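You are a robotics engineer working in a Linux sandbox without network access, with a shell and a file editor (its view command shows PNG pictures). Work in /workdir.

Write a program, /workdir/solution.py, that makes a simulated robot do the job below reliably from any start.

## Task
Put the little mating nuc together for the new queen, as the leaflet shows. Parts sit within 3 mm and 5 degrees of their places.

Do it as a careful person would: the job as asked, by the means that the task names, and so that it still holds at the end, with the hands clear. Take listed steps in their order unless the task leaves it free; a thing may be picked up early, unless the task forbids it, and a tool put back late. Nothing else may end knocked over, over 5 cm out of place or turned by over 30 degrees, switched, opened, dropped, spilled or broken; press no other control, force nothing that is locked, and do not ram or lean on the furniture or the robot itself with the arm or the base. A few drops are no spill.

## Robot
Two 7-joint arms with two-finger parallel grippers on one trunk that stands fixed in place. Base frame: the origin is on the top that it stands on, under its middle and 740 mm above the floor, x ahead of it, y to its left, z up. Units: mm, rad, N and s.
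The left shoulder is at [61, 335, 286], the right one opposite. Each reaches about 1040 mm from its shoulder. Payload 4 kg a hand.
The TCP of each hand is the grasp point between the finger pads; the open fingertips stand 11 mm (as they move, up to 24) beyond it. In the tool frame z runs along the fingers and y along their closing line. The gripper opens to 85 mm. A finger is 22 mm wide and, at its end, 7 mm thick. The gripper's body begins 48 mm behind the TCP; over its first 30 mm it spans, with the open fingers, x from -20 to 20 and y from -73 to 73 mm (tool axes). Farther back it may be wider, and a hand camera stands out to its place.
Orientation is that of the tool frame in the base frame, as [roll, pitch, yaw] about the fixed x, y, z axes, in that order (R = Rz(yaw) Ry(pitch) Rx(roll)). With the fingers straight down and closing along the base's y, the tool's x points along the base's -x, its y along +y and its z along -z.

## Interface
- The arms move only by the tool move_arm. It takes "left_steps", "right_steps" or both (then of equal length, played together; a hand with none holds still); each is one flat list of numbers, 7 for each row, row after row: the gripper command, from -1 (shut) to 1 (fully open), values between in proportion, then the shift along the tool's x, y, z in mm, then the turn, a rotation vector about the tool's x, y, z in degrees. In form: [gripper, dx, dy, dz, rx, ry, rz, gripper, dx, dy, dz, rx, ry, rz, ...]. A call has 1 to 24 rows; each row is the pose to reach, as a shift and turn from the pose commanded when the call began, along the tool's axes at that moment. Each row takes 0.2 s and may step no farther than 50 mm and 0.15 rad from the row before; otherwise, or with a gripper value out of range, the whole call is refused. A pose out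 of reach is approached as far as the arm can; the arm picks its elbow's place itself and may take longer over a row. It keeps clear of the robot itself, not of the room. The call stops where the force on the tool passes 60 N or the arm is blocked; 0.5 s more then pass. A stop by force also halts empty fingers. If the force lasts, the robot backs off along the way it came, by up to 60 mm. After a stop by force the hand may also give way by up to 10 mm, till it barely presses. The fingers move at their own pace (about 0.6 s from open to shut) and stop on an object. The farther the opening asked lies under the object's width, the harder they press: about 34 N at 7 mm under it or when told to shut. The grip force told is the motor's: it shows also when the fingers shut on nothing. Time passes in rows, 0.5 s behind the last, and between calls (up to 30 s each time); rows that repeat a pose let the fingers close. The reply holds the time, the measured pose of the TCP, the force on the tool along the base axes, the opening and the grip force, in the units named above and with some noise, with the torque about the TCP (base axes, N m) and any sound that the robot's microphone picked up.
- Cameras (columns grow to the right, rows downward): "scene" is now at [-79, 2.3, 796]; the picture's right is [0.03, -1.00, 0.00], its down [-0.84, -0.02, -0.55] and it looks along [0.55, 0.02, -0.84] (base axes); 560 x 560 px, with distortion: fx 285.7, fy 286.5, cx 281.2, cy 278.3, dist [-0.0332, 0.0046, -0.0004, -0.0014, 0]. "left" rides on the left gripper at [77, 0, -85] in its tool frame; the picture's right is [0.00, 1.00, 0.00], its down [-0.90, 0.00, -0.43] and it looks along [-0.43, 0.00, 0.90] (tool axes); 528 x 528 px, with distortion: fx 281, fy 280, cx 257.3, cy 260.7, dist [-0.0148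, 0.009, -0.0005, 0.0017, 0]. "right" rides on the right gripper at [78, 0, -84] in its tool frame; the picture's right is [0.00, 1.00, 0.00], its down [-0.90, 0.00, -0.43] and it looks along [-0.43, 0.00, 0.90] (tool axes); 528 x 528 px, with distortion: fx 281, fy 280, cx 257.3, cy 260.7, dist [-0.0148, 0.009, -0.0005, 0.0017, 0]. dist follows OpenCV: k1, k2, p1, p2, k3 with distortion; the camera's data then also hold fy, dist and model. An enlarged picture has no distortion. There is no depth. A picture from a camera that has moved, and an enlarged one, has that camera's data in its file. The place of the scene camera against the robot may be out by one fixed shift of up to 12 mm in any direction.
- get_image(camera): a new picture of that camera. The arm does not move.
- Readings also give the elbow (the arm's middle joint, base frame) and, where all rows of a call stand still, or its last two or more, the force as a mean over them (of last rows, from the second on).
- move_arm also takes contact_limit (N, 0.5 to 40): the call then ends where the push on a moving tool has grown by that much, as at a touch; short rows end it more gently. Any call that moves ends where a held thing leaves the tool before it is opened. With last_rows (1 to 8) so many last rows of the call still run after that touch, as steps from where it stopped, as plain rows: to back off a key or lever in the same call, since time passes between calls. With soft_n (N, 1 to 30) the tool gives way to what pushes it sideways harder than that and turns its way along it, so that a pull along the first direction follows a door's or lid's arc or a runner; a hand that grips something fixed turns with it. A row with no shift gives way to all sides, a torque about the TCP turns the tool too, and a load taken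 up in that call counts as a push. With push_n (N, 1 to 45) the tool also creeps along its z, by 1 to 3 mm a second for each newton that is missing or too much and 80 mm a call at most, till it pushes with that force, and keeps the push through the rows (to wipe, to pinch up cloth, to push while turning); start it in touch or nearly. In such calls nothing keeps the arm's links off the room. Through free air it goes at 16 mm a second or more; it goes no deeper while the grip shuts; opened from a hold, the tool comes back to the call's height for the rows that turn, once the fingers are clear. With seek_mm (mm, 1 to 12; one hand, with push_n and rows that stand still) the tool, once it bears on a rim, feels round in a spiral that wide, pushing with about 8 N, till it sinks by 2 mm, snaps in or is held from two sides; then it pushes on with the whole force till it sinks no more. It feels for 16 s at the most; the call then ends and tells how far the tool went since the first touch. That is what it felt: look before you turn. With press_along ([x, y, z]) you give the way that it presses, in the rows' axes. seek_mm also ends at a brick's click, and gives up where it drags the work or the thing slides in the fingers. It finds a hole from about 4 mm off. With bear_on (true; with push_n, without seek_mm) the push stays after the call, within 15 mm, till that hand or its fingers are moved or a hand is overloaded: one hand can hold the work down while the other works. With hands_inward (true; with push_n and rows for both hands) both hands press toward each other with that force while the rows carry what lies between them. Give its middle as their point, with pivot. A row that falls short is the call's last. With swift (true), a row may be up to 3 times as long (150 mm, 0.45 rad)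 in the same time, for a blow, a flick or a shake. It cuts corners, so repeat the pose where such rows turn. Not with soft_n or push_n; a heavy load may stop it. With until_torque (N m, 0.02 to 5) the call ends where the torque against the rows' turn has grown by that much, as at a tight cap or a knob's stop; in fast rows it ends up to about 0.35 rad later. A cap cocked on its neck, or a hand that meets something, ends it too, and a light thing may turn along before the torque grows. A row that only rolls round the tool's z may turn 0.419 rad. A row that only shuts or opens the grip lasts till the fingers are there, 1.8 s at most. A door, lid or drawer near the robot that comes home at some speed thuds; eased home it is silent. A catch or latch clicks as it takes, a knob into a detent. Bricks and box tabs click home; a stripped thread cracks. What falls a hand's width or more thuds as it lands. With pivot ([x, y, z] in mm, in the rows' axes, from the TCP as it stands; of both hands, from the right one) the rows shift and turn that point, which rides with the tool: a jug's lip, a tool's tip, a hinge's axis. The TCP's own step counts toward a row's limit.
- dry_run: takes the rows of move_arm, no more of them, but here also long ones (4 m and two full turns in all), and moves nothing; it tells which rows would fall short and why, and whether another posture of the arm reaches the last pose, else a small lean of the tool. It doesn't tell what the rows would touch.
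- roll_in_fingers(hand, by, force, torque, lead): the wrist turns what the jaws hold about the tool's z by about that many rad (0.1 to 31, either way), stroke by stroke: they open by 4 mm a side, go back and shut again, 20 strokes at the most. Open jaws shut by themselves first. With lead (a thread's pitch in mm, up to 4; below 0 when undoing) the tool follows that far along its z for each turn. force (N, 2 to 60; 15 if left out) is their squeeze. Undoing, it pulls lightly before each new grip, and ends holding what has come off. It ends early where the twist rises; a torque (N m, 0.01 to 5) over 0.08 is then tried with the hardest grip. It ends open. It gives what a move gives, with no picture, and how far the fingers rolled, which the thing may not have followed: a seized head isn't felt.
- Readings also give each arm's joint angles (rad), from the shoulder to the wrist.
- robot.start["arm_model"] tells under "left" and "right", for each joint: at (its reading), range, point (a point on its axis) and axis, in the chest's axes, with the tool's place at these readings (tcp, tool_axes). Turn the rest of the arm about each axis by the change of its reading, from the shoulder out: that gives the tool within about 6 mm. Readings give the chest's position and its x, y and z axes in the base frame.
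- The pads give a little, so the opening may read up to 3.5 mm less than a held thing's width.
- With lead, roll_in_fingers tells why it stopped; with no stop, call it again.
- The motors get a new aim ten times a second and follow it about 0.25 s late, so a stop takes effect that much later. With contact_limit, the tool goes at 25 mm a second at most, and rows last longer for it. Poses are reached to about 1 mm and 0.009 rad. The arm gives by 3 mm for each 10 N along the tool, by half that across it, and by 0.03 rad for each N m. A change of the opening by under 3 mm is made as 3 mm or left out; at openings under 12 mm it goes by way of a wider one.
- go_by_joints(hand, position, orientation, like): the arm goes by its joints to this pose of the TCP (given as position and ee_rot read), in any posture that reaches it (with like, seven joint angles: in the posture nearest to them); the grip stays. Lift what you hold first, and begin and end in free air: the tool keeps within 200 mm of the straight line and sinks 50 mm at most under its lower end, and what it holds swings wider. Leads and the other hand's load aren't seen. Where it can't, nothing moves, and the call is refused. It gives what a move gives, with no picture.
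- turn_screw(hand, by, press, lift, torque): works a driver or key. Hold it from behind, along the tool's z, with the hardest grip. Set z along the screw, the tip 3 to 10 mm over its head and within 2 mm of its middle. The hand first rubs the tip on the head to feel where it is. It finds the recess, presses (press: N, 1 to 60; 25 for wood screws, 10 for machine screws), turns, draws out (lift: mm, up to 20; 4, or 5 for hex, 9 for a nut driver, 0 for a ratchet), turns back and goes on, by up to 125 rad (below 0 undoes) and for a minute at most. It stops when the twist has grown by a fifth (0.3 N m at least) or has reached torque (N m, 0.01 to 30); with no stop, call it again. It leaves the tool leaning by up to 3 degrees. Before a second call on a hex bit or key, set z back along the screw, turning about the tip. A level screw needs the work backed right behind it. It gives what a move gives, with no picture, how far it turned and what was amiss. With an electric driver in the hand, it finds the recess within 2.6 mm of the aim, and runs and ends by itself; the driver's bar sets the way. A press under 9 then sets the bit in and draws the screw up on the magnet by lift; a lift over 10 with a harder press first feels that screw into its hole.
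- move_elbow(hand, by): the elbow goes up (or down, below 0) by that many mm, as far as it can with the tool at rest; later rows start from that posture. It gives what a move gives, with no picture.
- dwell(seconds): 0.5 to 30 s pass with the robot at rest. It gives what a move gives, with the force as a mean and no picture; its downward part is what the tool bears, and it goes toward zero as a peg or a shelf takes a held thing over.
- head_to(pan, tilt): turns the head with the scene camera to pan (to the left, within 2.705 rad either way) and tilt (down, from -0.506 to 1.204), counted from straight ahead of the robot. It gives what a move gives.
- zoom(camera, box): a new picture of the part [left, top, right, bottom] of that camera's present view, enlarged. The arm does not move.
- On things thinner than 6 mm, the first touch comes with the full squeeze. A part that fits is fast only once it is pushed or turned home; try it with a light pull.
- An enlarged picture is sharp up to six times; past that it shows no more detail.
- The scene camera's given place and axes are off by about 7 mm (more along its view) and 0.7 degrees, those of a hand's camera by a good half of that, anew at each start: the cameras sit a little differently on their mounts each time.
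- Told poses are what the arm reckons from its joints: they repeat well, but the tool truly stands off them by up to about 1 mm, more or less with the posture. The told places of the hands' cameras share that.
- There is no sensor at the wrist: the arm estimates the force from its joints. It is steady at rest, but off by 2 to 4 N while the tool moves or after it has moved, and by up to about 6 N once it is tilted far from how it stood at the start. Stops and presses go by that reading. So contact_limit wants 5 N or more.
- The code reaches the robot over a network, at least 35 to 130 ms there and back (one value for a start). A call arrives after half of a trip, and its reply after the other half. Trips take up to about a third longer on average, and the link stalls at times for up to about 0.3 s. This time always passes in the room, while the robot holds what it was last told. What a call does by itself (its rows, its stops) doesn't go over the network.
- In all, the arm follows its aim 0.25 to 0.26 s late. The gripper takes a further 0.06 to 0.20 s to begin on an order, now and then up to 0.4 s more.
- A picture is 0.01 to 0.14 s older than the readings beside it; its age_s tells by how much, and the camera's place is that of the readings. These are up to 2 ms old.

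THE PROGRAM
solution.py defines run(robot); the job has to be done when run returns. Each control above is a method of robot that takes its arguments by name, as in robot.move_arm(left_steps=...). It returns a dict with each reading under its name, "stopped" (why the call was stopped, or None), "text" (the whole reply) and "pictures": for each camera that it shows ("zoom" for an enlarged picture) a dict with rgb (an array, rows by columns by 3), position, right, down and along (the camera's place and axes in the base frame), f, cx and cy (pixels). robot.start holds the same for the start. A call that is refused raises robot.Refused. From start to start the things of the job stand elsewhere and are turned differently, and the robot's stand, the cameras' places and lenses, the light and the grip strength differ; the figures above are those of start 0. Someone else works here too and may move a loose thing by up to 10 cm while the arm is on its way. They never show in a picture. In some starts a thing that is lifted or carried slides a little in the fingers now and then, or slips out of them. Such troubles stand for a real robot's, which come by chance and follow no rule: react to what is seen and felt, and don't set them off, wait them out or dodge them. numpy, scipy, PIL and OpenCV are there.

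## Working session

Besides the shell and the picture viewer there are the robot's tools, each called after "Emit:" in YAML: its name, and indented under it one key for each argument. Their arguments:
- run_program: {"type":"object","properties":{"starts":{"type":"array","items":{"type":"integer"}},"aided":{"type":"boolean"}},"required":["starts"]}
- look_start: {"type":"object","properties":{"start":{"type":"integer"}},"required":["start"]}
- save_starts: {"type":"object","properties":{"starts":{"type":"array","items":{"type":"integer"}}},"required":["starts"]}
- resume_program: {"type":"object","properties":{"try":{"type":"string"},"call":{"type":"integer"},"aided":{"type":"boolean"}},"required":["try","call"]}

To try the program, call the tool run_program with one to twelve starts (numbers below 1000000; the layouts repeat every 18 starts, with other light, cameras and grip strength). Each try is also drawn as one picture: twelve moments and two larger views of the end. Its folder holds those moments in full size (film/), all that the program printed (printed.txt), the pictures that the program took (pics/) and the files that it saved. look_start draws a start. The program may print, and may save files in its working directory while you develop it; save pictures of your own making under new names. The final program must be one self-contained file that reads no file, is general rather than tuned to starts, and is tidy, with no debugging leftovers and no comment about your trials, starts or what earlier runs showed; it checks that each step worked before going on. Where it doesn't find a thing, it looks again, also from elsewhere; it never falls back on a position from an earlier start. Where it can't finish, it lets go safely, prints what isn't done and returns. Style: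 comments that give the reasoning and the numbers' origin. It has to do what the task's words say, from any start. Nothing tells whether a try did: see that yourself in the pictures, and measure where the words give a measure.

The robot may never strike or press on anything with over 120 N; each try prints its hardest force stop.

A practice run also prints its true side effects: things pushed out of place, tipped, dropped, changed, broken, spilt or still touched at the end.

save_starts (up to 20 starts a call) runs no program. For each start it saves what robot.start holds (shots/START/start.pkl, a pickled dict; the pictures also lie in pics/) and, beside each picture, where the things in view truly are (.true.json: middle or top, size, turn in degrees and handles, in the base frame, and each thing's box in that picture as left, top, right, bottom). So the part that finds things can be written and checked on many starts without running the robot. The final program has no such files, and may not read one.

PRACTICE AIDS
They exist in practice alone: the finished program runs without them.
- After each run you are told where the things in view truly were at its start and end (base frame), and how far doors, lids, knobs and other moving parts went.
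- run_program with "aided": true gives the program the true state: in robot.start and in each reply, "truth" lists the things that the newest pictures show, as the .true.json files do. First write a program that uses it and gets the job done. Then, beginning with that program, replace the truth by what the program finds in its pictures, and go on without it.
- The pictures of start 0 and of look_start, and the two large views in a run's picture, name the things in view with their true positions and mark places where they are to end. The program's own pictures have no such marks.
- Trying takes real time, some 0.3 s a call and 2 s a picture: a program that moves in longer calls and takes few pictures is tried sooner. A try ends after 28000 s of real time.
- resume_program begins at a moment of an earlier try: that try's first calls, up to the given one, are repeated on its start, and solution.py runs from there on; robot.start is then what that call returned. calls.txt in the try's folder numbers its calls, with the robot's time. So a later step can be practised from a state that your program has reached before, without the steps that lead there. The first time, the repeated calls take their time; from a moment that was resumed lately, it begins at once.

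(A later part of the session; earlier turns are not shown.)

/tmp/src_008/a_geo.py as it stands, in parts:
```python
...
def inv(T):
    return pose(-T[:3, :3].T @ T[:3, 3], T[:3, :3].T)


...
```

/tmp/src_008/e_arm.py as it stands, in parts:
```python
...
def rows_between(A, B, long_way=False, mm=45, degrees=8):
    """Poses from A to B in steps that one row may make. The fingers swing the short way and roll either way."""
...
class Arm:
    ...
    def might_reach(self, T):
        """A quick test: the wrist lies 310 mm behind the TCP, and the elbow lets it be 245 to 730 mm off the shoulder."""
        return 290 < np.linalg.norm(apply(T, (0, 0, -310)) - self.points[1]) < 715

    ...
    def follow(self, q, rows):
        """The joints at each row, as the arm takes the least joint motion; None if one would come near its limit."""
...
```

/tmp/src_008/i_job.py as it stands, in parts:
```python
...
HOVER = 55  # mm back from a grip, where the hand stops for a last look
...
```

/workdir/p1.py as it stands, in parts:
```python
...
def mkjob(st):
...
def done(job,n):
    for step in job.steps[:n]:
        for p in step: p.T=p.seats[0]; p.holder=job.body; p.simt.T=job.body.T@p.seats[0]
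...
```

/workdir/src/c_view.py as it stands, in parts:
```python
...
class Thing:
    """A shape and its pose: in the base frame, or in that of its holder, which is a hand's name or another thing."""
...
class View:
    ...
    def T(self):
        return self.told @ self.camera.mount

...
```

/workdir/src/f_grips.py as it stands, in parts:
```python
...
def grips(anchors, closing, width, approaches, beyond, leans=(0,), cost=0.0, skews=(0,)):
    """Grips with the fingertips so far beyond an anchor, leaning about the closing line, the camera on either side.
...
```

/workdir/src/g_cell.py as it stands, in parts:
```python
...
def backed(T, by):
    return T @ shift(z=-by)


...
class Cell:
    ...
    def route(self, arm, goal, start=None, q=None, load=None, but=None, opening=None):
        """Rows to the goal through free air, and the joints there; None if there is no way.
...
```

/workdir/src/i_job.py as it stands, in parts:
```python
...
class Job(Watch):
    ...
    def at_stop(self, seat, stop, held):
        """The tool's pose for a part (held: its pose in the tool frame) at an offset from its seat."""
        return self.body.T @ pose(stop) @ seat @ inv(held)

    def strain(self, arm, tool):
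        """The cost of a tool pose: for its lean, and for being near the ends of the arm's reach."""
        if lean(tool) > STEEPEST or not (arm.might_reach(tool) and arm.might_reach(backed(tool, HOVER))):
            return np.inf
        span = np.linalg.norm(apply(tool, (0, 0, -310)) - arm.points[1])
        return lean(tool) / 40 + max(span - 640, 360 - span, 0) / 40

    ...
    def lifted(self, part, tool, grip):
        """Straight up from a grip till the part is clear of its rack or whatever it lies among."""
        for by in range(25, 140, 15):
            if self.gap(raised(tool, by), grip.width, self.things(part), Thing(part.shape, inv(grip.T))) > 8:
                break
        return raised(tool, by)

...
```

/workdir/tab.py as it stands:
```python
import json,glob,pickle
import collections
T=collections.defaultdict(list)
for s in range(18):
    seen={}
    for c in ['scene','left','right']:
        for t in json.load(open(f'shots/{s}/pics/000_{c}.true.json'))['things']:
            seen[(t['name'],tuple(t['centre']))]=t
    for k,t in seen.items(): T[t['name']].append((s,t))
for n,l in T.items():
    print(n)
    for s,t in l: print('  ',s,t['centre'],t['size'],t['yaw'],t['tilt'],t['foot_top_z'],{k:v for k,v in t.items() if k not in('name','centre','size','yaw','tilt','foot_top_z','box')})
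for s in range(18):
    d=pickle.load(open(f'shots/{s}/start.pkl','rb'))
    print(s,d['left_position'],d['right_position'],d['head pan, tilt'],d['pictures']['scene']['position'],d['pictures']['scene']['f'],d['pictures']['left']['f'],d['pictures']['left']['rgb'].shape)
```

```bash
cd /workdir; export OMP_NUM_THREADS=1 OPENBLAS_NUM_THREADS=1; python tab.py; python p1.py 13
```

```text
nuc body
   0 [438.0, 57.0, 63.0] [216.0, 144.0, 107.0] 45.0 0 [9.0, 116.0] {}
   1 [503.0, 34.0, 63.0] [216.0, 144.0, 107.0] 45.0 0 [9.0, 116.0] {}
   2 [421.0, 95.0, 63.0] [216.0, 144.0, 107.0] 56.0 0 [9.0, 116.0] {}
   3 [386.0, -45.0, 63.0] [216.0, 144.0, 107.0] 157.0 0 [9.0, 116.0] {}
   4 [442.0, 76.0, 63.0] [216.0, 144.0, 107.0] 45.0 0 [9.0, 116.0] {}
   5 [438.0, 57.0, 63.0] [216.0, 144.0, 107.0] 45.0 0 [9.0, 116.0] {}
   6 [450.0, 55.0, 63.0] [216.0, 144.0, 107.0] 47.0 0 [9.0, 116.0] {}
   7 [419.0, 0.0, 63.0] [216.0, 144.0, 107.0] 90.0 0 [9.0, 116.0] {}
   8 [438.0, 57.0, 63.0] [216.0, 144.0, 107.0] 45.0 0 [9.0, 116.0] {}
   9 [419.0, 100.0, 63.0] [216.0, 144.0, 107.0] 90.0 0 [9.0, 116.0] {}
   10 [438.0, 57.0, 63.0] [216.0, 144.0, 107.0] 45.0 0 [9.0, 116.0] {}
   11 [411.0, 34.0, 63.0] [216.0, 144.0, 107.0] -54.0 0 [9.0, 116.0] {}
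   12 [423.0, 66.0, 63.0] [216.0, 144.0, 107.0] -178.0 0 [9.0, 116.0] {}
   13 [419.0, 88.0, 63.0] [216.0, 144.0, 107.0] 48.0 0 [9.0, 116.0] {}
   14 [423.0, 82.0, 63.0] [216.0, 144.0, 107.0] 79.0 0 [9.0, 116.0] {}
   15 [461.0, 59.0, 63.0] [216.0, 144.0, 107.0] -148.0 0 [9.0, 116.0] {}
   16 [438.0, 65.0, 63.0] [216.0, 144.0, 107.0] -176.0 0 [9.0, 116.0] {}
   17 [391.0, 3.0, 63.0] [216.0, 144.0, 107.0] -104.0 0 [9.0, 116.0] {}
queen excluder
   0 [277.0, -275.0, 52.0] [12.0, 106.0, 85.0] 45.0 2 [9.0, 94.0] {}
   1 [277.0, -275.0, 52.0] [12.0, 106.0, 85.0] 45.0 2 [9.0, 94.0] {}
   2 [277.0, -275.0, 52.0] [12.0, 106.0, 85.0] 45.0 2 [9.0, 94.0] {}
   3 [699.0, -218.0, 52.0] [12.0, 106.0, 85.0] 135.0 2 [9.0, 94.0] {}
   4 [283.0, -257.0, 52.0] [12.0, 106.0, 85.0] 45.0 2 [9.0, 94.0] {}
   5 [277.0, -275.0, 52.0] [12.0, 106.0, 85.0] 45.0 2 [9.0, 94.0] {}
   6 [303.0, -283.0, 52.0] [12.0, 106.0, 85.0] 47.0 2 [9.0, 94.0] {}
   7 [540.0, -348.0, 52.0] [12.0, 106.0, 85.0] 90.0 2 [9.0, 94.0] {}
   8 [277.0, -275.0, 52.0] [12.0, 106.0, 85.0] 45.0 2 [9.0, 94.0] {}
   9 [540.0, -248.0, 52.0] [12.0, 106.0, 85.0] 90.0 2 [9.0, 94.0] {}
   10 [277.0, -275.0, 52.0] [12.0, 106.0, 85.0] 45.0 2 [9.0, 94.0] {}
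   11 [277.0, -275.0, 52.0] [12.0, 106.0, 85.0] 45.0 2 [9.0, 94.0] {}
   12 [551.0, -243.0, 52.0] [12.0, 106.0, 85.0] 91.0 2 [9.0, 94.0] {}
   13 [289.0, -264.0, 52.0] [12.0, 106.0, 85.0] 46.0 2 [9.0, 94.0] {}
   14 [544.0, -240.0, 52.0] [12.0, 106.0, 85.0] 91.0 2 [9.0, 94.0] {}
   15 [277.0, -275.0, 52.0] [12.0, 106.0, 85.0] 45.0 2 [9.0, 94.0] {}
   16 [540.0, -248.0, 52.0] [12.0, 106.0, 85.0] 90.0 2 [9.0, 94.0] {}
   17 [540.0, -348.0, 52.0] [12.0, 106.0, 85.0] 90.0 2 [9.0, 94.0] {}
fondant feeder
   0 [211.0, -114.0, 46.0] [56.0, 104.0, 74.0] 69.0 0 [9.0, 83.0] {}
   1 [178.0, -113.0, 46.0] [56.0, 104.0, 74.0] -58.0 0 [9.0, 83.0] {}
   2 [211.0, -122.0, 46.0] [56.0, 104.0, 74.0] -136.0 0 [9.0, 83.0] {}
   3 [517.0, -254.0, 46.0] [56.0, 104.0, 74.0] -25.0 0 [9.0, 83.0] {}
   4 [189.0, -154.0, 46.0] [56.0, 104.0, 74.0] 100.0 0 [9.0, 83.0] {}
   5 [139.0, -83.0, 46.0] [56.0, 104.0, 74.0] 38.0 0 [9.0, 83.0] {}
   6 [186.0, -152.0, 46.0] [56.0, 104.0, 74.0] 33.0 0 [9.0, 83.0] {}
   7 [379.0, -372.0, 46.0] [56.0, 104.0, 74.0] -117.0 0 [9.0, 83.0] {}
   8 [166.0, -129.0, 46.0] [56.0, 104.0, 74.0] -53.0 0 [9.0, 83.0] {}
   9 [374.0, -213.0, 46.0] [56.0, 104.0, 74.0] -172.0 0 [9.0, 83.0] {}
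   10 [167.0, -34.0, 44.0] [56.0, 104.0, 74.0] 49.0 9 [0.0, 89.0] {}
   11 [160.0, -81.0, 46.0] [56.0, 104.0, 74.0] 13.0 0 [9.0, 83.0] {}
   12 [387.0, -212.0, 46.0] [56.0, 104.0, 74.0] -113.0 0 [9.0, 83.0] {}
   13 [146.0, -56.0, 44.0] [56.0, 104.0, 74.0] -50.0 15 [-1.0, 89.0] {}
   14 [404.0, -141.0, 46.0] [56.0, 104.0, 74.0] 92.0 0 [9.0, 83.0] {}
   15 [179.0, -71.0, 46.0] [56.0, 104.0, 74.0] 36.0 0 [9.0, 83.0] {}
   16 [408.0, -266.0, 46.0] [56.0, 104.0, 74.0] 52.0 0 [9.0, 83.0] {}
   17 [400.0, -306.0, 46.0] [56.0, 104.0, 74.0] 119.0 0 [9.0, 83.0] {}
comb frame
   0 [400.0, -152.0, 48.0] [12.0, 120.0, 78.0] 45.0 0 [9.0, 87.0] {}
   0 [359.0, -193.0, 48.0] [12.0, 120.0, 78.0] 45.0 0 [9.0, 87.0] {}
   0 [317.0, -234.0, 48.0] [12.0, 120.0, 78.0] 45.0 0 [9.0, 87.0] {}
   1 [400.0, -152.0, 48.0] [12.0, 120.0, 78.0] 45.0 0 [9.0, 87.0] {}
   1 [359.0, -193.0, 48.0] [12.0, 120.0, 78.0] 45.0 0 [9.0, 87.0] {}
   1 [318.0, -234.0, 48.0] [12.0, 120.0, 78.0] 45.0 0 [9.0, 87.0] {}
   2 [400.0, -152.0, 48.0] [12.0, 120.0, 78.0] 45.0 0 [9.0, 87.0] {}
   2 [359.0, -193.0, 48.0] [12.0, 120.0, 78.0] 45.0 0 [9.0, 87.0] {}
   2 [317.0, -234.0, 48.0] [12.0, 120.0, 78.0] 45.0 0 [9.0, 87.0] {}
   3 [576.0, -95.0, 48.0] [12.0, 120.0, 78.0] 135.0 0 [9.0, 87.0] {}
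   3 [617.0, -136.0, 48.0] [12.0, 120.0, 78.0] 135.0 0 [9.0, 87.0] {}
   3 [658.0, -177.0, 48.0] [12.0, 120.0, 78.0] 135.0 0 [9.0, 87.0] {}
   4 [405.0, -134.0, 48.0] [12.0, 120.0, 78.0] 45.0 0 [9.0, 87.0] {}
   4 [364.0, -175.0, 48.0] [12.0, 120.0, 78.0] 45.0 0 [9.0, 87.0] {}
   4 [323.0, -216.0, 48.0] [12.0, 120.0, 78.0] 45.0 0 [9.0, 87.0] {}
   5 [400.0, -152.0, 48.0] [12.0, 120.0, 78.0] 45.0 0 [9.0, 87.0] {}
   5 [359.0, -193.0, 48.0] [12.0, 120.0, 78.0] 45.0 0 [9.0, 87.0] {}
   5 [317.0, -234.0, 48.0] [12.0, 120.0, 78.0] 45.0 0 [9.0, 87.0] {}
   6 [421.0, -156.0, 48.0] [12.0, 120.0, 78.0] 47.0 0 [9.0, 87.0] {}
   6 [382.0, -198.0, 48.0] [12.0, 120.0, 78.0] 47.0 0 [9.0, 87.0] {}
   6 [342.0, -241.0, 48.0] [12.0, 120.0, 78.0] 47.0 0 [9.0, 87.0] {}
   7 [540.0, -175.0, 48.0] [12.0, 120.0, 78.0] 90.0 0 [9.0, 87.0] {}
   7 [540.0, -233.0, 48.0] [12.0, 120.0, 78.0] 90.0 0 [9.0, 87.0] {}
   7 [540.0, -291.0, 48.0] [12.0, 120.0, 78.0] 90.0 0 [9.0, 87.0] {}
   8 [400.0, -152.0, 48.0] [12.0, 120.0, 78.0] 45.0 0 [9.0, 87.0] {}
   8 [359.0, -193.0, 48.0] [12.0, 120.0, 78.0] 45.0 0 [9.0, 87.0] {}
   8 [317.0, -234.0, 48.0] [12.0, 120.0, 78.0] 45.0 0 [9.0, 87.0] {}
   9 [540.0, -75.0, 48.0] [12.0, 120.0, 78.0] 90.0 0 [9.0, 87.0] {}
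   9 [540.0, -133.0, 48.0] [12.0, 120.0, 78.0] 90.0 0 [9.0, 87.0] {}
   9 [540.0, -191.0, 48.0] [12.0, 120.0, 78.0] 90.0 0 [9.0, 87.0] {}
   10 [400.0, -152.0, 48.0] [12.0, 120.0, 78.0] 45.0 0 [9.0, 87.0] {}
   10 [359.0, -193.0, 48.0] [12.0, 120.0, 78.0] 45.0 0 [9.0, 87.0] {}
   10 [318.0, -234.0, 48.0] [12.0, 120.0, 78.0] 45.0 0 [9.0, 87.0] {}
   11 [400.0, -152.0, 48.0] [12.0, 120.0, 78.0] 45.0 0 [9.0, 87.0] {}
   11 [359.0, -193.0, 48.0] [12.0, 120.0, 78.0] 45.0 0 [9.0, 87.0] {}
   11 [317.0, -234.0, 48.0] [12.0, 120.0, 78.0] 45.0 0 [9.0, 87.0] {}
   12 [547.0, -69.0, 48.0] [12.0, 120.0, 78.0] 91.0 0 [9.0, 87.0] {}
   12 [549.0, -127.0, 48.0] [12.0, 120.0, 78.0] 91.0 0 [9.0, 87.0] {}
   12 [550.0, -185.0, 48.0] [12.0, 120.0, 78.0] 91.0 0 [9.0, 87.0] {}
   13 [409.0, -139.0, 48.0] [12.0, 120.0, 78.0] 46.0 0 [9.0, 87.0] {}
   13 [369.0, -181.0, 48.0] [12.0, 120.0, 78.0] 46.0 0 [9.0, 87.0] {}
   13 [329.0, -223.0, 48.0] [12.0, 120.0, 78.0] 46.0 0 [9.0, 87.0] {}
   14 [540.0, -67.0, 48.0] [12.0, 120.0, 78.0] 91.0 0 [9.0, 87.0] {}
   14 [541.0, -125.0, 48.0] [12.0, 120.0, 78.0] 91.0 0 [9.0, 87.0] {}
   14 [543.0, -183.0, 48.0] [12.0, 120.0, 78.0] 91.0 0 [9.0, 87.0] {}
   15 [400.0, -152.0, 48.0] [12.0, 120.0, 78.0] 45.0 0 [9.0, 87.0] {}
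   15 [359.0, -193.0, 48.0] [12.0, 120.0, 78.0] 45.0 0 [9.0, 87.0] {}
   15 [317.0, -234.0, 48.0] [12.0, 120.0, 78.0] 45.0 0 [9.0, 87.0] {}
   16 [540.0, -75.0, 48.0] [12.0, 120.0, 78.0] 90.0 0 [9.0, 87.0] {}
   16 [540.0, -133.0, 48.0] [12.0, 120.0, 78.0] 90.0 0 [9.0, 87.0] {}
   16 [540.0, -191.0, 48.0] [12.0, 120.0, 78.0] 90.0 0 [9.0, 87.0] {}
   17 [540.0, -175.0, 48.0] [12.0, 120.0, 78.0] 90.0 0 [9.0, 87.0] {}
   17 [540.0, -233.0, 48.0] [12.0, 120.0, 78.0] 90.0 0 [9.0, 87.0] {}
   17 [540.0, -291.0, 48.0] [12.0, 120.0, 78.0] 90.0 0 [9.0, 87.0] {}
entrance slide
   0 [525.0, -157.0, 7.0] [48.0, 24.0, 74.0] 33.0 79 [-12.0, 26.0] {}
   1 [492.0, -132.0, 46.0] [48.0, 24.0, 74.0] 45.0 2 [8.0, 83.0] {}
   2 [329.0, -67.0, 12.0] [48.0, 24.0, 74.0] 145.0 70 [-11.0, 36.0] {}
   3 [579.0, 22.0, 13.0] [48.0, 24.0, 74.0] 84.0 88 [-9.0, 35.0] {}
   4 [426.0, -241.0, 7.0] [48.0, 24.0, 74.0] 12.0 79 [-12.0, 26.0] {}
   5 [346.0, -344.0, 7.0] [48.0, 24.0, 74.0] 112.0 79 [-12.0, 26.0] {}
   6 [339.0, -89.0, 12.0] [48.0, 24.0, 74.0] 23.0 70 [-11.0, 36.0] {}
   7 [591.0, -95.0, 46.0] [48.0, 24.0, 74.0] 90.0 2 [8.0, 83.0] {}
   8 [484.0, -188.0, 7.0] [48.0, 24.0, 74.0] 103.0 79 [-12.0, 26.0] {}
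   9 [424.0, -85.0, 12.0] [48.0, 24.0, 74.0] -71.0 70 [-11.0, 36.0] {}
   10 [327.0, -106.0, 12.0] [48.0, 24.0, 74.0] -49.0 70 [-11.0, 36.0] {}
   11 [585.0, -76.0, 16.0] [48.0, 24.0, 74.0] 59.0 97 [0.0, 33.0] {}
   12 [438.0, -96.0, 12.0] [48.0, 24.0, 74.0] 153.0 70 [-11.0, 36.0] {}
   13 [594.0, -38.0, 21.0] [48.0, 24.0, 74.0] 104.0 89 [7.0, 35.0] {}
   14 [633.0, -66.0, 9.0] [48.0, 24.0, 74.0] -137.0 62 [-19.0, 36.0] {}
   15 [505.0, -171.0, 12.0] [48.0, 24.0, 74.0] -48.0 71 [-19.0, 42.0] {}
   16 [618.0, 138.0, 13.0] [48.0, 24.0, 74.0] 138.0 89 [-9.0, 35.0] {}
   17 [607.0, -115.0, 17.0] [48.0, 24.0, 74.0] 106.0 97 [-3.0, 38.0] {}
vent slide
   0 [540.0, -24.0, 13.0] [48.0, 24.0, 74.0] -34.0 71 [-11.0, 38.0] {}
   1 [545.0, -79.0, 46.0] [48.0, 24.0, 74.0] 45.0 2 [8.0, 83.0] {}
   2 [503.0, -47.0, 17.0] [48.0, 24.0, 74.0] 159.0 76 [-11.0, 44.0] {}
   3 [503.0, 51.0, 46.0] [48.0, 24.0, 74.0] 135.0 2 [8.0, 83.0] {}
   4 [512.0, -21.0, 12.0] [48.0, 24.0, 74.0] -10.0 70 [-11.0, 36.0] {}
   5 [503.0, -33.0, 18.0] [48.0, 24.0, 74.0] 51.0 84 [3.0, 34.0] {}
   6 [489.0, -63.0, 15.0] [48.0, 24.0, 74.0] 6.0 74 [-11.0, 42.0] {}
   7 [546.0, 10.0, 22.0] [48.0, 24.0, 74.0] -19.0 90 [-4.0, 48.0] {}
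   8 [498.0, -64.0, 20.0] [48.0, 24.0, 74.0] 165.0 89 [8.0, 33.0] {}
   9 [538.0, 108.0, 12.0] [48.0, 24.0, 74.0] 2.0 70 [-11.0, 36.0] {}
   10 [545.0, -79.0, 46.0] [48.0, 24.0, 74.0] 45.0 2 [8.0, 83.0] {}
   11 [534.0, 97.0, 12.0] [48.0, 24.0, 74.0] 89.0 70 [-11.0, 36.0] {}
   12 [432.0, 194.0, 12.0] [48.0, 24.0, 74.0] -82.0 70 [-11.0, 36.0] {}
   13 [509.0, -38.0, 21.0] [48.0, 24.0, 74.0] -175.0 89 [8.0, 33.0] {}
   14 [588.0, 89.0, 46.0] [48.0, 24.0, 74.0] 91.0 2 [8.0, 83.0] {}
   15 [545.0, -79.0, 46.0] [48.0, 24.0, 74.0] 45.0 2 [8.0, 83.0] {}
   16 [445.0, 204.0, 12.0] [48.0, 24.0, 74.0] 120.0 70 [-11.0, 36.0] {}
   17 [525.0, -9.0, 12.0] [48.0, 24.0, 74.0] 147.0 70 [-11.0, 36.0] {}
crown board
   0 [727.0, 157.0, 28.0] [200.0, 120.0, 17.0] 45.0 0 [19.0, 36.0] {}
   1 [727.0, 157.0, 28.0] [200.0, 120.0, 17.0] 45.0 0 [19.0, 36.0] {}
   2 [727.0, 157.0, 28.0] [200.0, 120.0, 17.0] 45.0 0 [19.0, 36.0] {}
   3 [267.0, 232.0, 28.0] [200.0, 120.0, 17.0] 135.0 0 [19.0, 36.0] {}
   4 [730.0, 177.0, 28.0] [200.0, 120.0, 17.0] 45.0 0 [19.0, 36.0] {}
   5 [727.0, 157.0, 28.0] [200.0, 120.0, 17.0] 45.0 0 [19.0, 36.0] {}
   6 [735.0, 167.0, 28.0] [200.0, 120.0, 17.0] 47.0 0 [19.0, 36.0] {}
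   7 [553.0, 275.0, 28.0] [200.0, 120.0, 17.0] 90.0 0 [19.0, 36.0] {}
   8 [727.0, 157.0, 28.0] [200.0, 120.0, 17.0] 45.0 0 [19.0, 36.0] {}
   9 [553.0, 375.0, 28.0] [200.0, 120.0, 17.0] 90.0 0 [19.0, 36.0] {}
   10 [727.0, 157.0, 28.0] [200.0, 120.0, 17.0] 45.0 0 [19.0, 36.0] {}
   11 [727.0, 157.0, 28.0] [200.0, 120.0, 17.0] 45.0 0 [19.0, 36.0] {}
   12 [551.0, 381.0, 28.0] [200.0, 120.0, 17.0] 91.0 0 [19.0, 36.0] {}
   13 [731.0, 176.0, 28.0] [200.0, 120.0, 17.0] 46.0 0 [19.0, 36.0] {}
   14 [544.0, 383.0, 28.0] [200.0, 120.0, 17.0] 91.0 0 [19.0, 36.0] {}
   15 [727.0, 157.0, 28.0] [200.0, 120.0, 17.0] 45.0 0 [19.0, 36.0] {}
   16 [553.0, 375.0, 28.0] [200.0, 120.0, 17.0] 90.0 0 [19.0, 36.0] {}
   17 [553.0, 275.0, 28.0] [200.0, 120.0, 17.0] 90.0 0 [19.0, 36.0] {}
cell plug
   0 [590.0, -25.0, 28.0] [24.0, 24.0, 33.0] 45.0 0 [11.0, 44.0] {}
   1 [590.0, -25.0, 28.0] [24.0, 24.0, 33.0] 45.0 0 [11.0, 44.0] {}
   2 [564.0, 7.0, 19.0] [24.0, 24.0, 33.0] 46.0 72 [-1.0, 40.0] {}
   3 [449.0, 96.0, 28.0] [24.0, 24.0, 33.0] 135.0 0 [11.0, 44.0] {}
   4 [560.0, 18.0, 26.0] [24.0, 24.0, 33.0] -86.0 0 [9.0, 42.0] {}
   5 [590.0, -25.0, 28.0] [24.0, 24.0, 33.0] 45.0 0 [11.0, 44.0] {}
   6 [544.0, -46.0, 26.0] [24.0, 24.0, 33.0] -27.0 0 [9.0, 42.0] {}
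   7 [530.0, 97.0, 26.0] [24.0, 24.0, 33.0] -128.0 0 [9.0, 42.0] {}
   8 [537.0, -6.0, 26.0] [24.0, 24.0, 33.0] 170.0 0 [9.0, 42.0] {}
   9 [520.0, 168.0, 26.0] [24.0, 24.0, 33.0] -38.0 0 [9.0, 42.0] {}
   10 [549.0, 1.0, 26.0] [24.0, 24.0, 33.0] -12.0 0 [9.0, 42.0] {}
   11 [590.0, -25.0, 28.0] [24.0, 24.0, 33.0] 45.0 0 [11.0, 44.0] {}
   12 [564.0, 171.0, 26.0] [24.0, 24.0, 33.0] -74.0 0 [9.0, 42.0] {}
   13 [567.0, 1.0, 26.0] [24.0, 24.0, 33.0] -47.0 0 [9.0, 42.0] {}
   14 [546.0, 87.0, 26.0] [24.0, 24.0, 33.0] -19.0 0 [9.0, 42.0] {}
   15 [590.0, -25.0, 28.0] [24.0, 24.0, 33.0] 45.0 0 [11.0, 44.0] {}
   16 [529.0, 182.0, 26.0] [24.0, 24.0, 33.0] 126.0 0 [9.0, 42.0] {}
   17 [585.0, 50.0, 28.0] [24.0, 24.0, 33.0] 90.0 0 [11.0, 44.0] {}
feed hole cork
   0 [639.0, 23.0, 33.0] [34.0, 34.0, 22.0] 45.0 0 [22.0, 44.0] {}
   1 [639.0, 23.0, 33.0] [34.0, 34.0, 22.0] 45.0 0 [22.0, 44.0] {}
   2 [639.0, 23.0, 33.0] [34.0, 34.0, 22.0] 45.0 0 [22.0, 44.0] {}
   3 [401.0, 144.0, 33.0] [34.0, 34.0, 22.0] 135.0 0 [22.0, 44.0] {}
   4 [643.0, 43.0, 33.0] [34.0, 34.0, 22.0] 45.0 0 [22.0, 44.0] {}
   5 [639.0, 23.0, 33.0] [34.0, 34.0, 22.0] 45.0 0 [22.0, 44.0] {}
   6 [652.0, 29.0, 33.0] [34.0, 34.0, 22.0] 47.0 0 [22.0, 44.0] {}
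   7 [585.0, 118.0, 33.0] [34.0, 34.0, 22.0] 90.0 0 [22.0, 44.0] {}
   8 [639.0, 23.0, 33.0] [34.0, 34.0, 22.0] 45.0 0 [22.0, 44.0] {}
   9 [585.0, 218.0, 33.0] [34.0, 34.0, 22.0] 90.0 0 [22.0, 44.0] {}
   10 [639.0, 23.0, 33.0] [34.0, 34.0, 22.0] 45.0 0 [22.0, 44.0] {}
   11 [639.0, 23.0, 33.0] [34.0, 34.0, 22.0] 45.0 0 [22.0, 44.0] {}
   12 [586.0, 224.0, 33.0] [34.0, 34.0, 22.0] 91.0 0 [22.0, 44.0] {}
   13 [645.0, 41.0, 33.0] [34.0, 34.0, 22.0] 46.0 0 [22.0, 44.0] {}
   14 [579.0, 227.0, 33.0] [34.0, 34.0, 22.0] 91.0 0 [22.0, 44.0] {}
   15 [639.0, 23.0, 33.0] [34.0, 34.0, 22.0] 45.0 0 [22.0, 44.0] {}
   16 [585.0, 218.0, 33.0] [34.0, 34.0, 22.0] 90.0 0 [22.0, 44.0] {}
   17 [585.0, 118.0, 33.0] [34.0, 34.0, 22.0] 90.0 0 [22.0, 44.0] {}
nuc roof
   0 [637.0, 296.0, 36.0] [230.0, 150.0, 53.0] 41.0 0 [9.0, 62.0] {}
   1 [609.0, 274.0, 36.0] [230.0, 150.0, 53.0] 45.0 0 [9.0, 62.0] {}
   2 [610.0, 274.0, 36.0] [230.0, 150.0, 53.0] 45.0 0 [9.0, 62.0] {}
   3 [150.0, 115.0, 36.0] [230.0, 150.0, 53.0] 135.0 0 [9.0, 62.0] {}
   4 [612.0, 294.0, 36.0] [230.0, 150.0, 53.0] 45.0 0 [9.0, 62.0] {}
   5 [610.0, 274.0, 36.0] [230.0, 150.0, 53.0] 45.0 0 [9.0, 62.0] {}
   6 [668.0, 324.0, 36.0] [230.0, 150.0, 53.0] -128.0 0 [9.0, 62.0] {}
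   7 [387.0, 275.0, 36.0] [230.0, 150.0, 53.0] 90.0 0 [9.0, 62.0] {}
   8 [610.0, 274.0, 36.0] [230.0, 150.0, 53.0] 45.0 0 [9.0, 62.0] {}
   9 [395.0, 382.0, 36.0] [230.0, 150.0, 53.0] 93.0 0 [9.0, 62.0] {}
   10 [609.0, 274.0, 36.0] [230.0, 150.0, 53.0] 45.0 0 [9.0, 62.0] {}
   11 [610.0, 274.0, 36.0] [230.0, 150.0, 53.0] 45.0 0 [9.0, 62.0] {}
   12 [385.0, 377.0, 36.0] [230.0, 150.0, 53.0] 91.0 0 [9.0, 62.0] {}
   13 [612.0, 291.0, 36.0] [230.0, 150.0, 53.0] 46.0 0 [9.0, 62.0] {}
   14 [378.0, 380.0, 36.0] [230.0, 150.0, 53.0] 91.0 0 [9.0, 62.0] {}
   15 [610.0, 274.0, 36.0] [230.0, 150.0, 53.0] 45.0 0 [9.0, 62.0] {}
< truncated lines 225-502 >
...39 6.5 -15.9
right 40 6.5 -3.4
right 63 6.5 -24.8
right 64 6.5 -24.8
right 99 6.5 -8.4
right 100 6.5 -3.4
right 123 6.5 -19.7
right 124 6.5 -19.7
right 159 6.5 -6.4
right 160 6.5 -3.4
right 183 6.5 -19.8
right 184 6.5 -19.8
right 219 6.5 -3.4
right 220 6.5 -3.4
right 243 6.5 -19.5
right 244 6.5 -19.5
right 279 6.5 -3.4
right 280 6.5 -3.4
right 303 6.5 -14.2
right 304 6.5 -18.6
right 302 7.4 -17.2
right 305 7.4 -9.7
right 242 7.4 -17.6
right 245 7.4 -17.6
right 182 7.4 -19.8
right 185 7.4 -19.8
right 122 7.4 -19.2
right 125 7.4 -19.2
right 62 7.4 -22.2
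right 65 7.4 -24.6
entrance slide (629.9 -29.0 32.5 | -90.00 0.00 104.00)
6 14 lean 45 [1.1 1.1] room -1.7 -1.7 side [-45. -45. -35. -35. -47. -47. -39. -39. -47. -46. -35. -17.]
7 14 lean 45 [1.1 1.1] room 8.7 8.7 side [-25. -45. -17. -35. -46. -47. -39. -39. -47. -47. -35. -35.]
8 14 lean 25 [0.6 0.6] room 9.6 10.8 side [-24. -24. -15. -24. -45. -45. -47. -47. -39. -39. -37. -37.]
9 14 lean 25 [0.6 0.6] room 9.6 10.8 side [-12. -24.  -5. -15. -19. -45. -46. -47. -39. -39. -36. -37.]
10 14 lean 0 [0. 0.] room 8.8 9.5 side [ -4. -23.  -4.  -8. -15. -24. -35. -35. -37. -36. -39. -39.]
11 14 lean 0 [0. 0.] room 8.8 9.5 side [ -4.  -4.  -4.  -4.  -5. -15. -17. -35. -37. -37. -39. -39.]
12 48 lean 0 [0.7 0. ] room -2.5 -2.5 side [ 24.  20.  30.  30.   4.  -8. -26. -26. -33. -44. -44. -44.]
13 48 lean 0 [0.7 0. ] room -2.5 -2.5 side [ 24.  24.  30.  30.  22.  22.  11.  -9. -20. -44. -43. -44.]
14 48 lean 8 [0.2 0.3] room -10.0 -10.0 side [ 24.  19.  24.  24.   5.  -6. -22. -23. -35. -45. -42. -44.]
15 48 lean 8 [1.7 0.2] room -2.4 -2.4 side [ 24.  24.  24.  24.  21.  21.  10.  -8. -19. -45. -42. -44.]
16 48 lean 8 [1.7 0.2] room -2.4 -2.4 side [ 24.  19.  24.  24.   5.  -6. -22. -23. -35. -45. -42. -44.]
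17 48 lean 8 [0.2 0.3] room -10.0 -10.0 side [ 24.  24.  24.  24.  21.  21.  10.  -8. -19. -45. -42. -44.]
24 48 lean 20 [0.5 0.5] room -6.0 -6.0 side [ -8. -16.   4.  -4. -22. -27. -42. -42. -46. -47. -35. -35.]
25 48 lean 20 [0.5 0.5] room -6.0 -6.0 side [ 15.  10.  16.  16.   5. -15. -18. -42. -45. -47. -45. -45.]
26 48 lean 21 [0.5 0.5] room -10.3 -10.8 side [ -8. -18.   5.  -3. -27. -27. -41. -42. -45. -46. -40. -40.]
27 48 lean 21 [0.5 0.5] room -6.0 -6.0 side [ 12.  12.  13.  13.   1. -13. -19. -42. -43. -46. -42. -42.]
28 48 lean 21 [0.5 0.5] room -6.0 -6.0 side [ -8. -18.   5.  -3. -27. -27. -41. -42. -45. -46. -38. -38.]
29 48 lean 21 [0.5 0.5] room -10.3 -10.8 side [ 12.  12.  13.  13.   1. -13. -19. -42. -43. -46. -42. -42.]
36 48 lean 40 [1. 1.] room -8.6 -8.6 side [-24. -31. -24. -28. -37. -42. -47. -47. -38. -38. -42. -43.]
37 48 lean 40 [1. 1.] room -8.6 -8.6 side [ -8. -31.  -5. -10. -30. -42. -47. -47. -44. -44. -42. -43.]
38 48 lean 41 [1. 1.] room -10.6 -10.8 side [-27. -27. -27. -27. -35. -43. -45. -46. -44. -44. -42. -44.]
39 48 lean 41 [1. 1.] room -8.6 -8.6 side [-13. -27.  -7.  -8. -29. -43. -45. -46. -42. -42. -44. -44.]
40 48 lean 41 [1. 1.] room -8.6 -8.6 side [-27. -27. -27. -27. -35. -43. -45. -46. -40. -40. -42. -44.]
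41 48 lean 41 [1. 1.] room -10.6 -10.8 side [-13. -27.  -7.  -8. -29. -43. -45. -46. -44. -44. -44. -44.]
72 48 lean 0 [0.5 0. ] room -2.5 -2.5 side [ 15.   9.  18.  18.  -4. -17. -27. -27. -38. -47. -47. -47.]
73 48 lean 0 [0.5 0. ] room -2.5 -2.5 side [ 16.  16.  18.  18.  14.  14.   2. -12. -21. -47. -44. -47.]
74 48 lean 8 [0.2 0.2] room -10.0 -10.0 side [ 13.   9.  18.  18.  -4. -17. -28. -27. -43. -45. -46. -47.]
75 48 lean 8 [1.5 0.2] room -2.4 -2.4 side [ 15.  15.  18.  18.  13.  13.   1. -16. -20. -45. -46. -47.]
76 48 lean 8 [1.5 0.2] room -2.4 -2.4 side [ 13.   9.  18.  18.  -4. -17. -28. -27. -43. -45. -46. -47.]
77 48 lean 8 [0.2 0.2] room -10.0 -10.0 side [ 15.  15.  18.  18.  13.  13.   1. -16. -20. -45. -46. -47.]
84 48 lean 20 [0.5 0.5] room -5.1 -5.1 side [-20. -26.  -4. -13. -28. -28. -45. -45. -47. -47. -41. -41.]
85 48 lean 20 [0.5 0.5] room -5.1 -5.1 side [  6.   3.   7.   7.  -4. -24. -28. -44. -47. -47. -40. -40.]
86 48 lean 21 [0.5 0.5] room -10.6 -10.6 side [-20. -29.  -5. -14. -28. -28. -44. -47. -44. -46. -44. -44.]
87 48 lean 21 [0.5 0.5] room -4.7 -4.7 side [  6.   0.   7.   7.  -4. -23. -27. -47. -44. -46. -44. -44.]
88 48 lean 21 [0.5 0.5] room -4.7 -4.7 side [-20. -29.  -5. -14. -28. -28. -44. -47. -44. -46. -44. -44.]
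89 48 lean 21 [0.5 0.5] room -10.6 -10.6 side [  6.   0.   7.   7.  -4. -23. -27. -47. -44. -46. -44. -44.]
96 48 lean 40 [1. 1.] room -6.9 -6.9 side [-30. -39. -29. -27. -42. -42. -47. -40. -36. -36. -44. -43.]
97 48 lean 40 [1. 1.] room -6.9 -6.9 side [-19. -39.  -7. -22. -39. -36. -47. -40. -45. -45. -44. -43.]
98 48 lean 41 [1. 1.] room -10.3 -10.6 side [-34. -35. -27. -27. -38. -41. -44. -44. -42. -42. -47. -44.]
99 48 lean 41 [1. 1.] room -6.5 -6.5 side [-18. -35. -12. -20. -38. -41. -44. -44. -42. -42. -47. -44.]
100 48 lean 41 [1. 1.] room -6.5 -6.5 side [-34. -35. -27. -27. -38. -41. -44. -44. -41. -41. -47. -44.]
101 48 lean 41 [1. 1.] room -10.3 -10.6 side [-18. -35. -12. -20. -38. -41. -44. -44. -42. -42. -47. -44.]
132 48 lean 0 [0.4 0. ] room -2.9 -2.5 side [  9.   4.  12.  12. -10. -19. -27. -27. -44. -44. -45. -41.]
133 48 lean 0 [0.4 0. ] room -2.9 -2.5 side [ 10.  10.  12.  12.  11.  11.  -2. -17. -25. -43. -45. -45.]
134 48 lean 8 [0.2 0.2] room -10.0 -10.0 side [  9.   4.  12.  12. -10. -21. -28. -25. -45. -45. -43. -43.]
135 48 lean 8 [1.4 0.2] room -3.1 -2.4 side [ 10.  10.  12.  12.   8.   8.  -3. -20. -26. -41. -43. -43.]
136 48 lean 8 [1.4 0.2] room -3.1 -2.4 side [  9.   4.  12.  12. -10. -21. -28. -25. -45. -45. -43. -43.]
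137 48 lean 8 [0.2 0.2] room -10.0 -10.0 side [ 10.  10.  12.  12.   8.   8.  -3. -20. -26. -41. -43. -43.]
144 48 lean 20 [0.5 0.5] room -4.2 -4.3 side [-25. -29. -10. -19. -26. -29. -41. -41. -45. -45. -47. -47.]
145 48 lean 20 [0.5 0.5] room -4.2 -4.3 side [  4.   1.   4.   4. -10. -27. -33. -41. -45. -45. -41. -43.]
146 48 lean 21 [0.5 0.5] room -9.3 -9.3 side [-24. -27. -10. -18. -28. -27. -40. -43. -46. -46. -43. -43.]
147 48 lean 21 [0.5 0.5] room -3.9 -3.6 side [  2.  -3.   1.   1. -10. -24. -33. -43. -46. -46. -43. -43.]
148 48 lean 21 [0.5 0.5] room -3.9 -3.6 side [-24. -27. -10. -18. -28. -27. -40. -43. -46. -46. -43. -43.]
149 48 lean 21 [0.5 0.5] room -9.3 -9.3 side [  2.  -3.   1.   1. -10. -24. -33. -43. -46. -46. -43. -43.]
156 48 lean 40 [1. 1.] room -5.7 -6.4 side [-36. -43. -28. -26. -42. -42. -44. -39. -40. -40. -40. -39.]
157 48 lean 40 [1. 1.] room -5.7 -6.4 side [-20. -43. -11. -28. -41. -41. -44. -36. -40. -40. -42. -42.]
158 48 lean 41 [1. 1.] room -9.7 -9.7 side [-36. -38. -28. -27. -44. -45. -45. -45. -45. -45. -43. -42.]
159 48 lean 41 [1. 1.] room -5.9 -5.1 side [-22. -38. -12. -23. -42. -45. -45. -45. -45. -45. -43. -43.]
160 48 lean 41 [1. 1.] room -5.9 -5.1 side [-36. -38. -28. -27. -44. -45. -45. -45. -45. -45. -43. -42.]
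161 48 lean 41 [1. 1.] room -9.7 -9.7 side [-22. -38. -12. -23. -42. -45. -45. -45. -45. -45. -43. -43.]
192 48 lean 0 [0.3 0. ] room -6.0 -5.0 side [  3.  -1.   8.   8. -16. -22. -26. -27. -46. -46. -45. -41.]
193 48 lean 0 [0.3 0. ] room -6.0 -5.0 side [  8.   8.   8.   8.   5.   5.  -8. -23. -25. -45. -45. -45.]
194 48 lean 8 [0.2 0.2] room -10.0 -10.0 side [  3.  -1.   7.   7. -16. -25. -28. -27. -45. -46. -43. -43.]
195 48 lean 8 [1.3 0.2] room -5.5 -3.0 side [  8.   8.   7.   7.   5.   5.  -8. -25. -29. -46. -43. -43.]
196 48 lean 8 [1.3 0.2] room -5.5 -3.0 side [  3.  -1.   7.   7. -16. -25. -28. -27. -45. -46. -43. -43.]
197 48 lean 8 [0.2 0.2] room -10.0 -10.0 side [  8.   8.   7.   7.   5.   5.  -8. -25. -29. -46. -43. -43.]
200 48 lean 21 [1.9 inf] room -7.5 -7.7 side [ 11.  11.  10.  10.  12.  11. -12. -22. -27. -25. -43. -46.]
203 48 lean 21 [1.9 inf] room -7.5 -7.7 side [ 11.  11.  10.  10.  12.  12.   9.   8.  -5. -23. -32. -46.]
204 48 lean 20 [0.5 0.5] room -6.2 -5.5 side [-29. -29. -15. -21. -26. -30. -45. -45. -45. -41. -43. -44.]
205 48 lean 20 [0.5 0.5] room -6.2 -5.5 side [  4.  -5.   4.   4. -15. -30. -32. -43. -45. -41. -43. -44.]
206 48 lean 21 [0.5 0.5] room -7.3 -7.3 side [-26. -26. -15. -23. -27. -29. -41. -41. -44. -43. -45. -45.]
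207 48 lean 21 [0.5 0.5] room -5.3 -5.8 side [  0.  -4.   0.   0. -15. -29. -37. -40. -44. -43. -45. -45.]
208 48 lean 21 [0.5 0.5] room -5.3 -5.8 side [-26. -26. -15. -23. -27. -29. -41. -41. -44. -43. -45. -45.]
209 48 lean 21 [0.5 0.5] room -7.3 -7.3 side [  0.  -4.   0.   0. -15. -29. -37. -40. -44. -43. -45. -45.]
216 48 lean 40 [1. 1.] room -6.3 -6.4 side [-41. -45. -25. -29. -42. -42. -43. -43. -41. -42. -38. -36.]
217 48 lean 40 [1. 1.] room -6.3 -6.4 side [-21. -45. -15. -27. -38. -38. -41. -41. -41. -42. -42. -42.]
218 48 lean 41 [1. 1.] room -10.0 -10.0 side [-38. -42. -27. -27. -43. -45. -42. -42. -43. -43. -42. -37.]
219 48 lean 41 [1. 1.] room -5.9 -5.5 side [-25. -42. -13. -26. -41. -45. -42. -42. -43. -43. -44. -44.]
220 48 lean 41 [1. 1.] room -5.9 -5.5 side [-38. -42. -27. -27. -43. -45. -42. -42. -43. -43. -42. -37.]
221 48 lean 41 [1. 1.] room -7.3 -7.3 side [-25. -42. -13. -26. -41. -45. -42. -42. -43. -43. -44. -44.]
252 48 lean 0 [0.1 0. ] room -5.5 -5.0 side [  1. -13.   4.   4. -18. -29. -31. -35. -47. -47. -42. -42.]
253 48 lean 0 [0.1 0. ] room -5.5 -5.0 side [  3.   3.   4.   4.   1.  -2. -20. -35. -34. -38. -35. -35.]
254 48 lean 8 [0.2 0.2] room -6.6 -4.5 side [ -4. -13.   1.   1. -23. -25. -30. -35. -43. -43. -40. -40.]
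255 48 lean 8 [1.2 0.2] room -5.5 -3.4 side [  1.   1.   1.   1.   1.  -3. -20. -35. -37. -42. -44. -44.]
256 48 lean 8 [1.2 0.2] room -5.5 -3.4 side [ -4. -13.   1.   1. -23. -25. -30. -35. -43. -43. -44. -44.]
257 48 lean 8 [0.2 0.2] room -6.6 -4.5 side [  1.   1.   1.   1.   1.  -3. -20. -35. -37. -42. -37. -37.]
260 48 lean 21 [1.7 inf] room -6.5 -5.8 side [  3.   3.   3.   3.   2.   1. -17. -26. -26. -30. -44. -44.]
261 48 lean 21 [inf 1.8] room -5.4 -4.2 side [  3.   3.   3.   3.   2.   2.   2.   2. -16. -30. -40. -42.]
262 48 lean 21 [inf 1.8] room -5.4 -4.2 side [  3.   3.   3.   3.   2.   1. -17. -26. -26. -30. -44. -44.]
263 48 lean 21 [1.7 inf] room -6.5 -5.8 side [  3.   3.   3.   3.   2.   2.   2.   2. -16. -30. -40. -42.]
264 48 lean 20 [0.5 0.5] room -5.9 -6.1 side [-27. -26. -20. -29. -33. -41. -42. -42. -45. -45. -47. -47.]
265 48 lean 20 [0.5 0.5] room -5.9 -6.1 side [ -2. -13.  -2.  -2. -17. -41. -40. -37. -40. -40. -47. -47.]
266 48 lean 21 [0.5 0.5] room -6.5 -5.8 side [-28. -27. -20. -26. -35. -40. -45. -45. -42. -42. -47. -44.]
267 48 lean 21 [0.5 0.5] room -5.6 -4.0 side [ -2. -16.  -2.  -2. -19. -40. -42. -41. -42. -42. -47. -44.]
268 48 lean 21 [0.5 0.5] room -5.6 -4.0 side [-28. -27. -20. -26. -35. -40. -45. -45. -42. -42. -47. -44.]
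269 48 lean 21 [0.5 0.5] room -6.5 -5.8 side [ -2. -16.  -2.  -2. -19. -40. -42. -41. -41. -41. -47. -44.]
276 48 lean 40 [1. 1.] room -5.7 -5.4 side [-45. -47. -34. -36. -47. -44. -44. -44. -47. -47. -47. -28.]
277 48 lean 40 [1. 1.] room -5.7 -5.4 side [-28. -47. -18. -36. -47. -44. -34. -34. -47. -47. -47. -45.]
278 48 lean 41 [1. 1.] room -8.8 -8.8 side [-45. -45. -34. -36. -44. -47. -41. -41. -46. -46. -44. -29.]
279 48 lean 41 [1. 1.] room -6.0 -4.0 side [-29. -44. -19. -36. -44. -47. -44. -44. -46. -46. -45. -45.]
280 48 lean 41 [1. 1.] room -6.0 -4.0 side [-45. -45. -34. -36. -44. -47. -44. -44. -46. -46. -44. -29.]
281 48 lean 41 [1. 1.] room -6.1 -6.6 side [-29. -44. -19. -36. -44. -47. -37. -37. -46. -46. -45. -45.]
322 74 lean 0 [0.6 0. ] room 1.5 1.5 side [ -7.  -7.  -7.  -7.  -9.  -9. -14. -17. -26. -39. -42. -39.]
323 74 lean 0 [0.6 0. ] room 1.5 1.5 side [ -7.  -7.  -7.  -7.  -9.  -9. -14. -17. -26. -39. -42. -41.]
324 74 lean 12 [0.3 0.3] room -0.7 -0.7 side [ -6.  -6.  -6.  -6.  -7.  -7. -15. -18. -27. -43. -45. -45.]
325 74 lean 12 [0.3 0.3] room -0.7 -0.7 side [ -6.  -6.  -6.  -6.  -7.  -7. -15. -18. -27. -43. -45. -45.]
326 74 lean 12 [inf 0.3] room 1.6 1.6 side [ -6.  -6.  -7.  -7. -10. -10. -15. -15. -21. -29. -36. -36.]
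327 74 lean 12 [inf 0.3] room 1.6 1.6 side [ -6.  -6.  -7.  -7. -10. -10. -15. -15. -21. -29. -40. -40.]
328 74 lean 25 [0.6 1. ] room -2.9 -2.9 side [ -7.  -7.  -5.  -5. -10. -10. -16. -16. -21. -26. -44. -44.]
329 74 lean 25 [0.6 1. ] room -2.9 -2.9 side [ -7.  -7.  -5.  -5. -10. -10. -16. -16. -21. -29. -35. -35.]
330 74 lean 25 [inf 0.6] room 1.5 1.5 side [ -6.  -6.  -6.  -6. -10. -10. -16. -16. -21. -21. -29. -29.]
331 74 lean 25 [inf 0.6] room 1.5 1.5 side [ -6.  -6.  -6.  -6. -10. -10. -16. -16. -21. -28. -38. -38.]
342 74 lean 0 [0.1 0. ] room 1.5 1.5 side [ -7.  -7.  -7.  -7.  -9.  -9. -14. -17. -26. -39. -42. -42.]
343 74 lean 0 [0.1 0. ] room 1.5 1.5 side [ -7.  -7.  -7.  -7.  -9.  -9. -14. -17. -26. -39. -42. -42.]
344 74 lean 12 [0.3 0.3] room 0.8 0.8 side [ -6.  -6.  -7.  -7. -10. -10. -15. -15. -21. -29. -40. -40.]
345 74 lean 12 [0.3 0.3] room 0.8 0.8 side [ -6.  -6.  -7.  -7. -10. -10. -15. -15. -21. -29. -36. -36.]
346 74 lean 12 [1.7 0.3] room -0.1 -0.1 side [ -6.  -6.  -6.  -6.  -7.  -7. -15. -18. -27. -43. -45. -45.]
347 74 lean 12 [1.7 0.3] room -0.1 -0.1 side [ -6.  -6.  -6.  -6.  -7.  -7. -15. -18. -27. -43. -45. -45.]
348 74 lean 25 [0.6 1.2] room 0.2 0.2 side [ -6.  -6.  -6.  -6. -10. -10. -16. -16. -21. -28. -38. -38.]
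349 74 lean 25 [0.6 1.2] room -1.5 -1.5 side [ -6.  -6.  -6.  -6. -10. -10. -16. -16. -21. -21. -29. -29.]
350 74 lean 25 [inf 0.6] room -1.4 -1.4 side [ -7.  -7.  -5.  -5. -10. -10. -16. -16. -21. -29. -35. -35.]
351 74 lean 25 [inf 0.6] room -1.4 -1.4 side [ -7.  -7.  -5.  -5. -10. -10. -16. -16. -21. -26. -44. -44.]
left 1 0.2 6.1
left 3 0.4 3.3
left 5 1.7 5.8
left 0 3.2 6.1
left 2 3.4 3.3
left 4 4.7 5.8
left 370 4.9 -19.2
left 371 4.9 -19.2
left 378 4.9 -4.4
left 379 4.9 -4.5
right 1 0.2 6.1
right 3 0.4 3.3
right 5 1.2 5.8
right 7 2.5 6.6
right 0 3.2 6.1
right 2 3.4 3.3
right 4 4.2 5.8
right 36 4.9 -6.7
right 37 4.9 -7.4
right 60 4.9 -20.0
right 61 4.9 -20.0
right 96 4.9 -2.9
right 97 4.9 -2.9
right 120 4.9 -19.0
right 121 4.9 -19.0
right 156 4.9 -2.9
right 157 4.9 -2.9
right 180 4.9 -19.8
right 181 4.9 -19.8
right 216 4.9 -2.9
right 217 4.9 -2.9
right 240 4.9 -17.6
right 241 4.9 -17.6
right 276 4.9 -2.9
right 277 4.9 -2.9
right 300 4.9 -15.0
right 301 4.9 -10.3
right 6 5.5 6.6
right 38 6.5 -7.9
right 39 6.5 -11.0
right 40 6.5 -7.3
right 41 6.5 -10.5
right 62 6.5 -25.2
right 63 6.5 -25.2
right 64 6.5 -25.2
right 65 6.5 -25.2
right 98 6.5 -3.4
right 99 6.5 -6.4
right 100 6.5 -3.4
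right 101 6.5 -6.4
right 122 6.5 -19.7
right 123 6.5 -19.7
right 124 6.5 -19.7
right 125 6.5 -19.7
right 158 6.5 -3.4
right 159 6.5 -3.4
right 160 6.5 -3.4
right 161 6.5 -3.4
right 182 6.5 -19.8
right 183 6.5 -19.8
right 184 6.5 -19.8
right 185 6.5 -19.8
right 218 6.5 -3.4
right 219 6.5 -3.4
right 220 6.5 -3.4
right 221 6.5 -3.4
right 242 6.5 -18.6
right 243 6.5 -18.6
right 244 6.5 -18.6
right 245 6.5 -18.6
right 278 6.5 -3.4
right 279 6.5 -3.4
right 280 6.5 -3.4
right 281 6.5 -3.4
right 302 6.5 -20.3
right 303 6.5 -12.0
right 304 6.5 -19.1
right 305 6.5 -13.1
```

```bash
cd /workdir; export OMP_NUM_THREADS=1 OPENBLAS_NUM_THREADS=1; cat > p3.py <<'E'
from p1 import *
s,job=mkjob(13); done(job,3)
v,part=job.steps[3]; v.T=v.seats[0]; v.holder=job.body
g=part.grips[7]
for arm in job.arms.values():
    tool=part.T@g.T; print(arm.name,fmt(tool),arm.q.round(2)); hover=backed(tool,HOVER); up=job.lifted(part,tool,g)
    way=job.route(arm,hover,opening=30); print('route',way and way[1].round(2))
    if way:
        c=arm.follow(way[1],rows_between(hover,tool)+rows_between(tool,up)); print('course',c and c[-1].round(2))
        seat=part.seats[0]; held=inv(g.T)
        P=[job.at_stop(seat,st,held) for st in (part.stops[0],(0,0,0))]; print(fmt(P[0]),fmt(P[1]),job.strain(arm,P[1]), arm.might_reach(P[0]))
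        w=job.route(arm,P[0],up,c[-1],Thing(part.shape,held),part,14); print('way',w and w[1].round(2))
        if w: print(arm.follow(w[1],rows_between(*P)+rows_between(P[1],backed(P[1],HOVER))))
print(arm.range.round(2))
E
python p3.py
```

```text
left (551.5 -48.6 61.8 | -180.00 -45.00 14.00) [-0.34  0.19 -0.13  1.51  0.02  1.44  2.3 ]
route [ 1.19  0.84  0.2   1.66  1.03  0.73 -2.14]
course [ 1.13  0.88  0.21  1.62  1.06  0.67 -2.12]
(460.3 -13.8 212.8 | -180.00 45.00 -42.00) (458.1 -11.8 97.8 | -180.00 45.00 -42.00) inf False
way None
right (551.5 -48.6 61.8 | -180.00 -45.00 14.00) [ 0.05  0.19  0.36  1.52 -0.07  1.45 -1.78]
route [ 1.45  0.9   1.07  2.29  0.62 -0.55 -1.33]
course [ 1.36  0.95  1.01  2.18  0.65 -0.54 -1.36]
(460.3 -13.8 212.8 | -180.00 45.00 -42.00) (458.1 -11.8 97.8 | -180.00 45.00 -42.00) 1.1249999999988745 True
way [ 0.2   0.83 -0.18  1.22  2.59 -1.53  2.2 ]
[array([ 0.21,  0.87, -0.17,  1.26,  2.6 , -1.46,  2.25]), array([ 0.21,  0.93, -0.17,  1.29,  2.6 , -1.39,  2.3 ]), array([ 0.21,  0.99, -0.17,  1.3 ,  2.6 , -1.33,  2.34]), array([ 0.19,  0.97, -0.16,  1.25,  2.61, -1.4 ,  2.32]), array([ 0.17,  0.97, -0.16,  1.19,  2.62, -1.47,  2.31])]
[[-3.05  3.05]
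 [-2.2   2.2 ]
 [-3.05  3.05]
 [ 0.03  2.53]
 [-3.05  3.05]
 [-2.04  2.04]
 [-3.05  3.05]]
```

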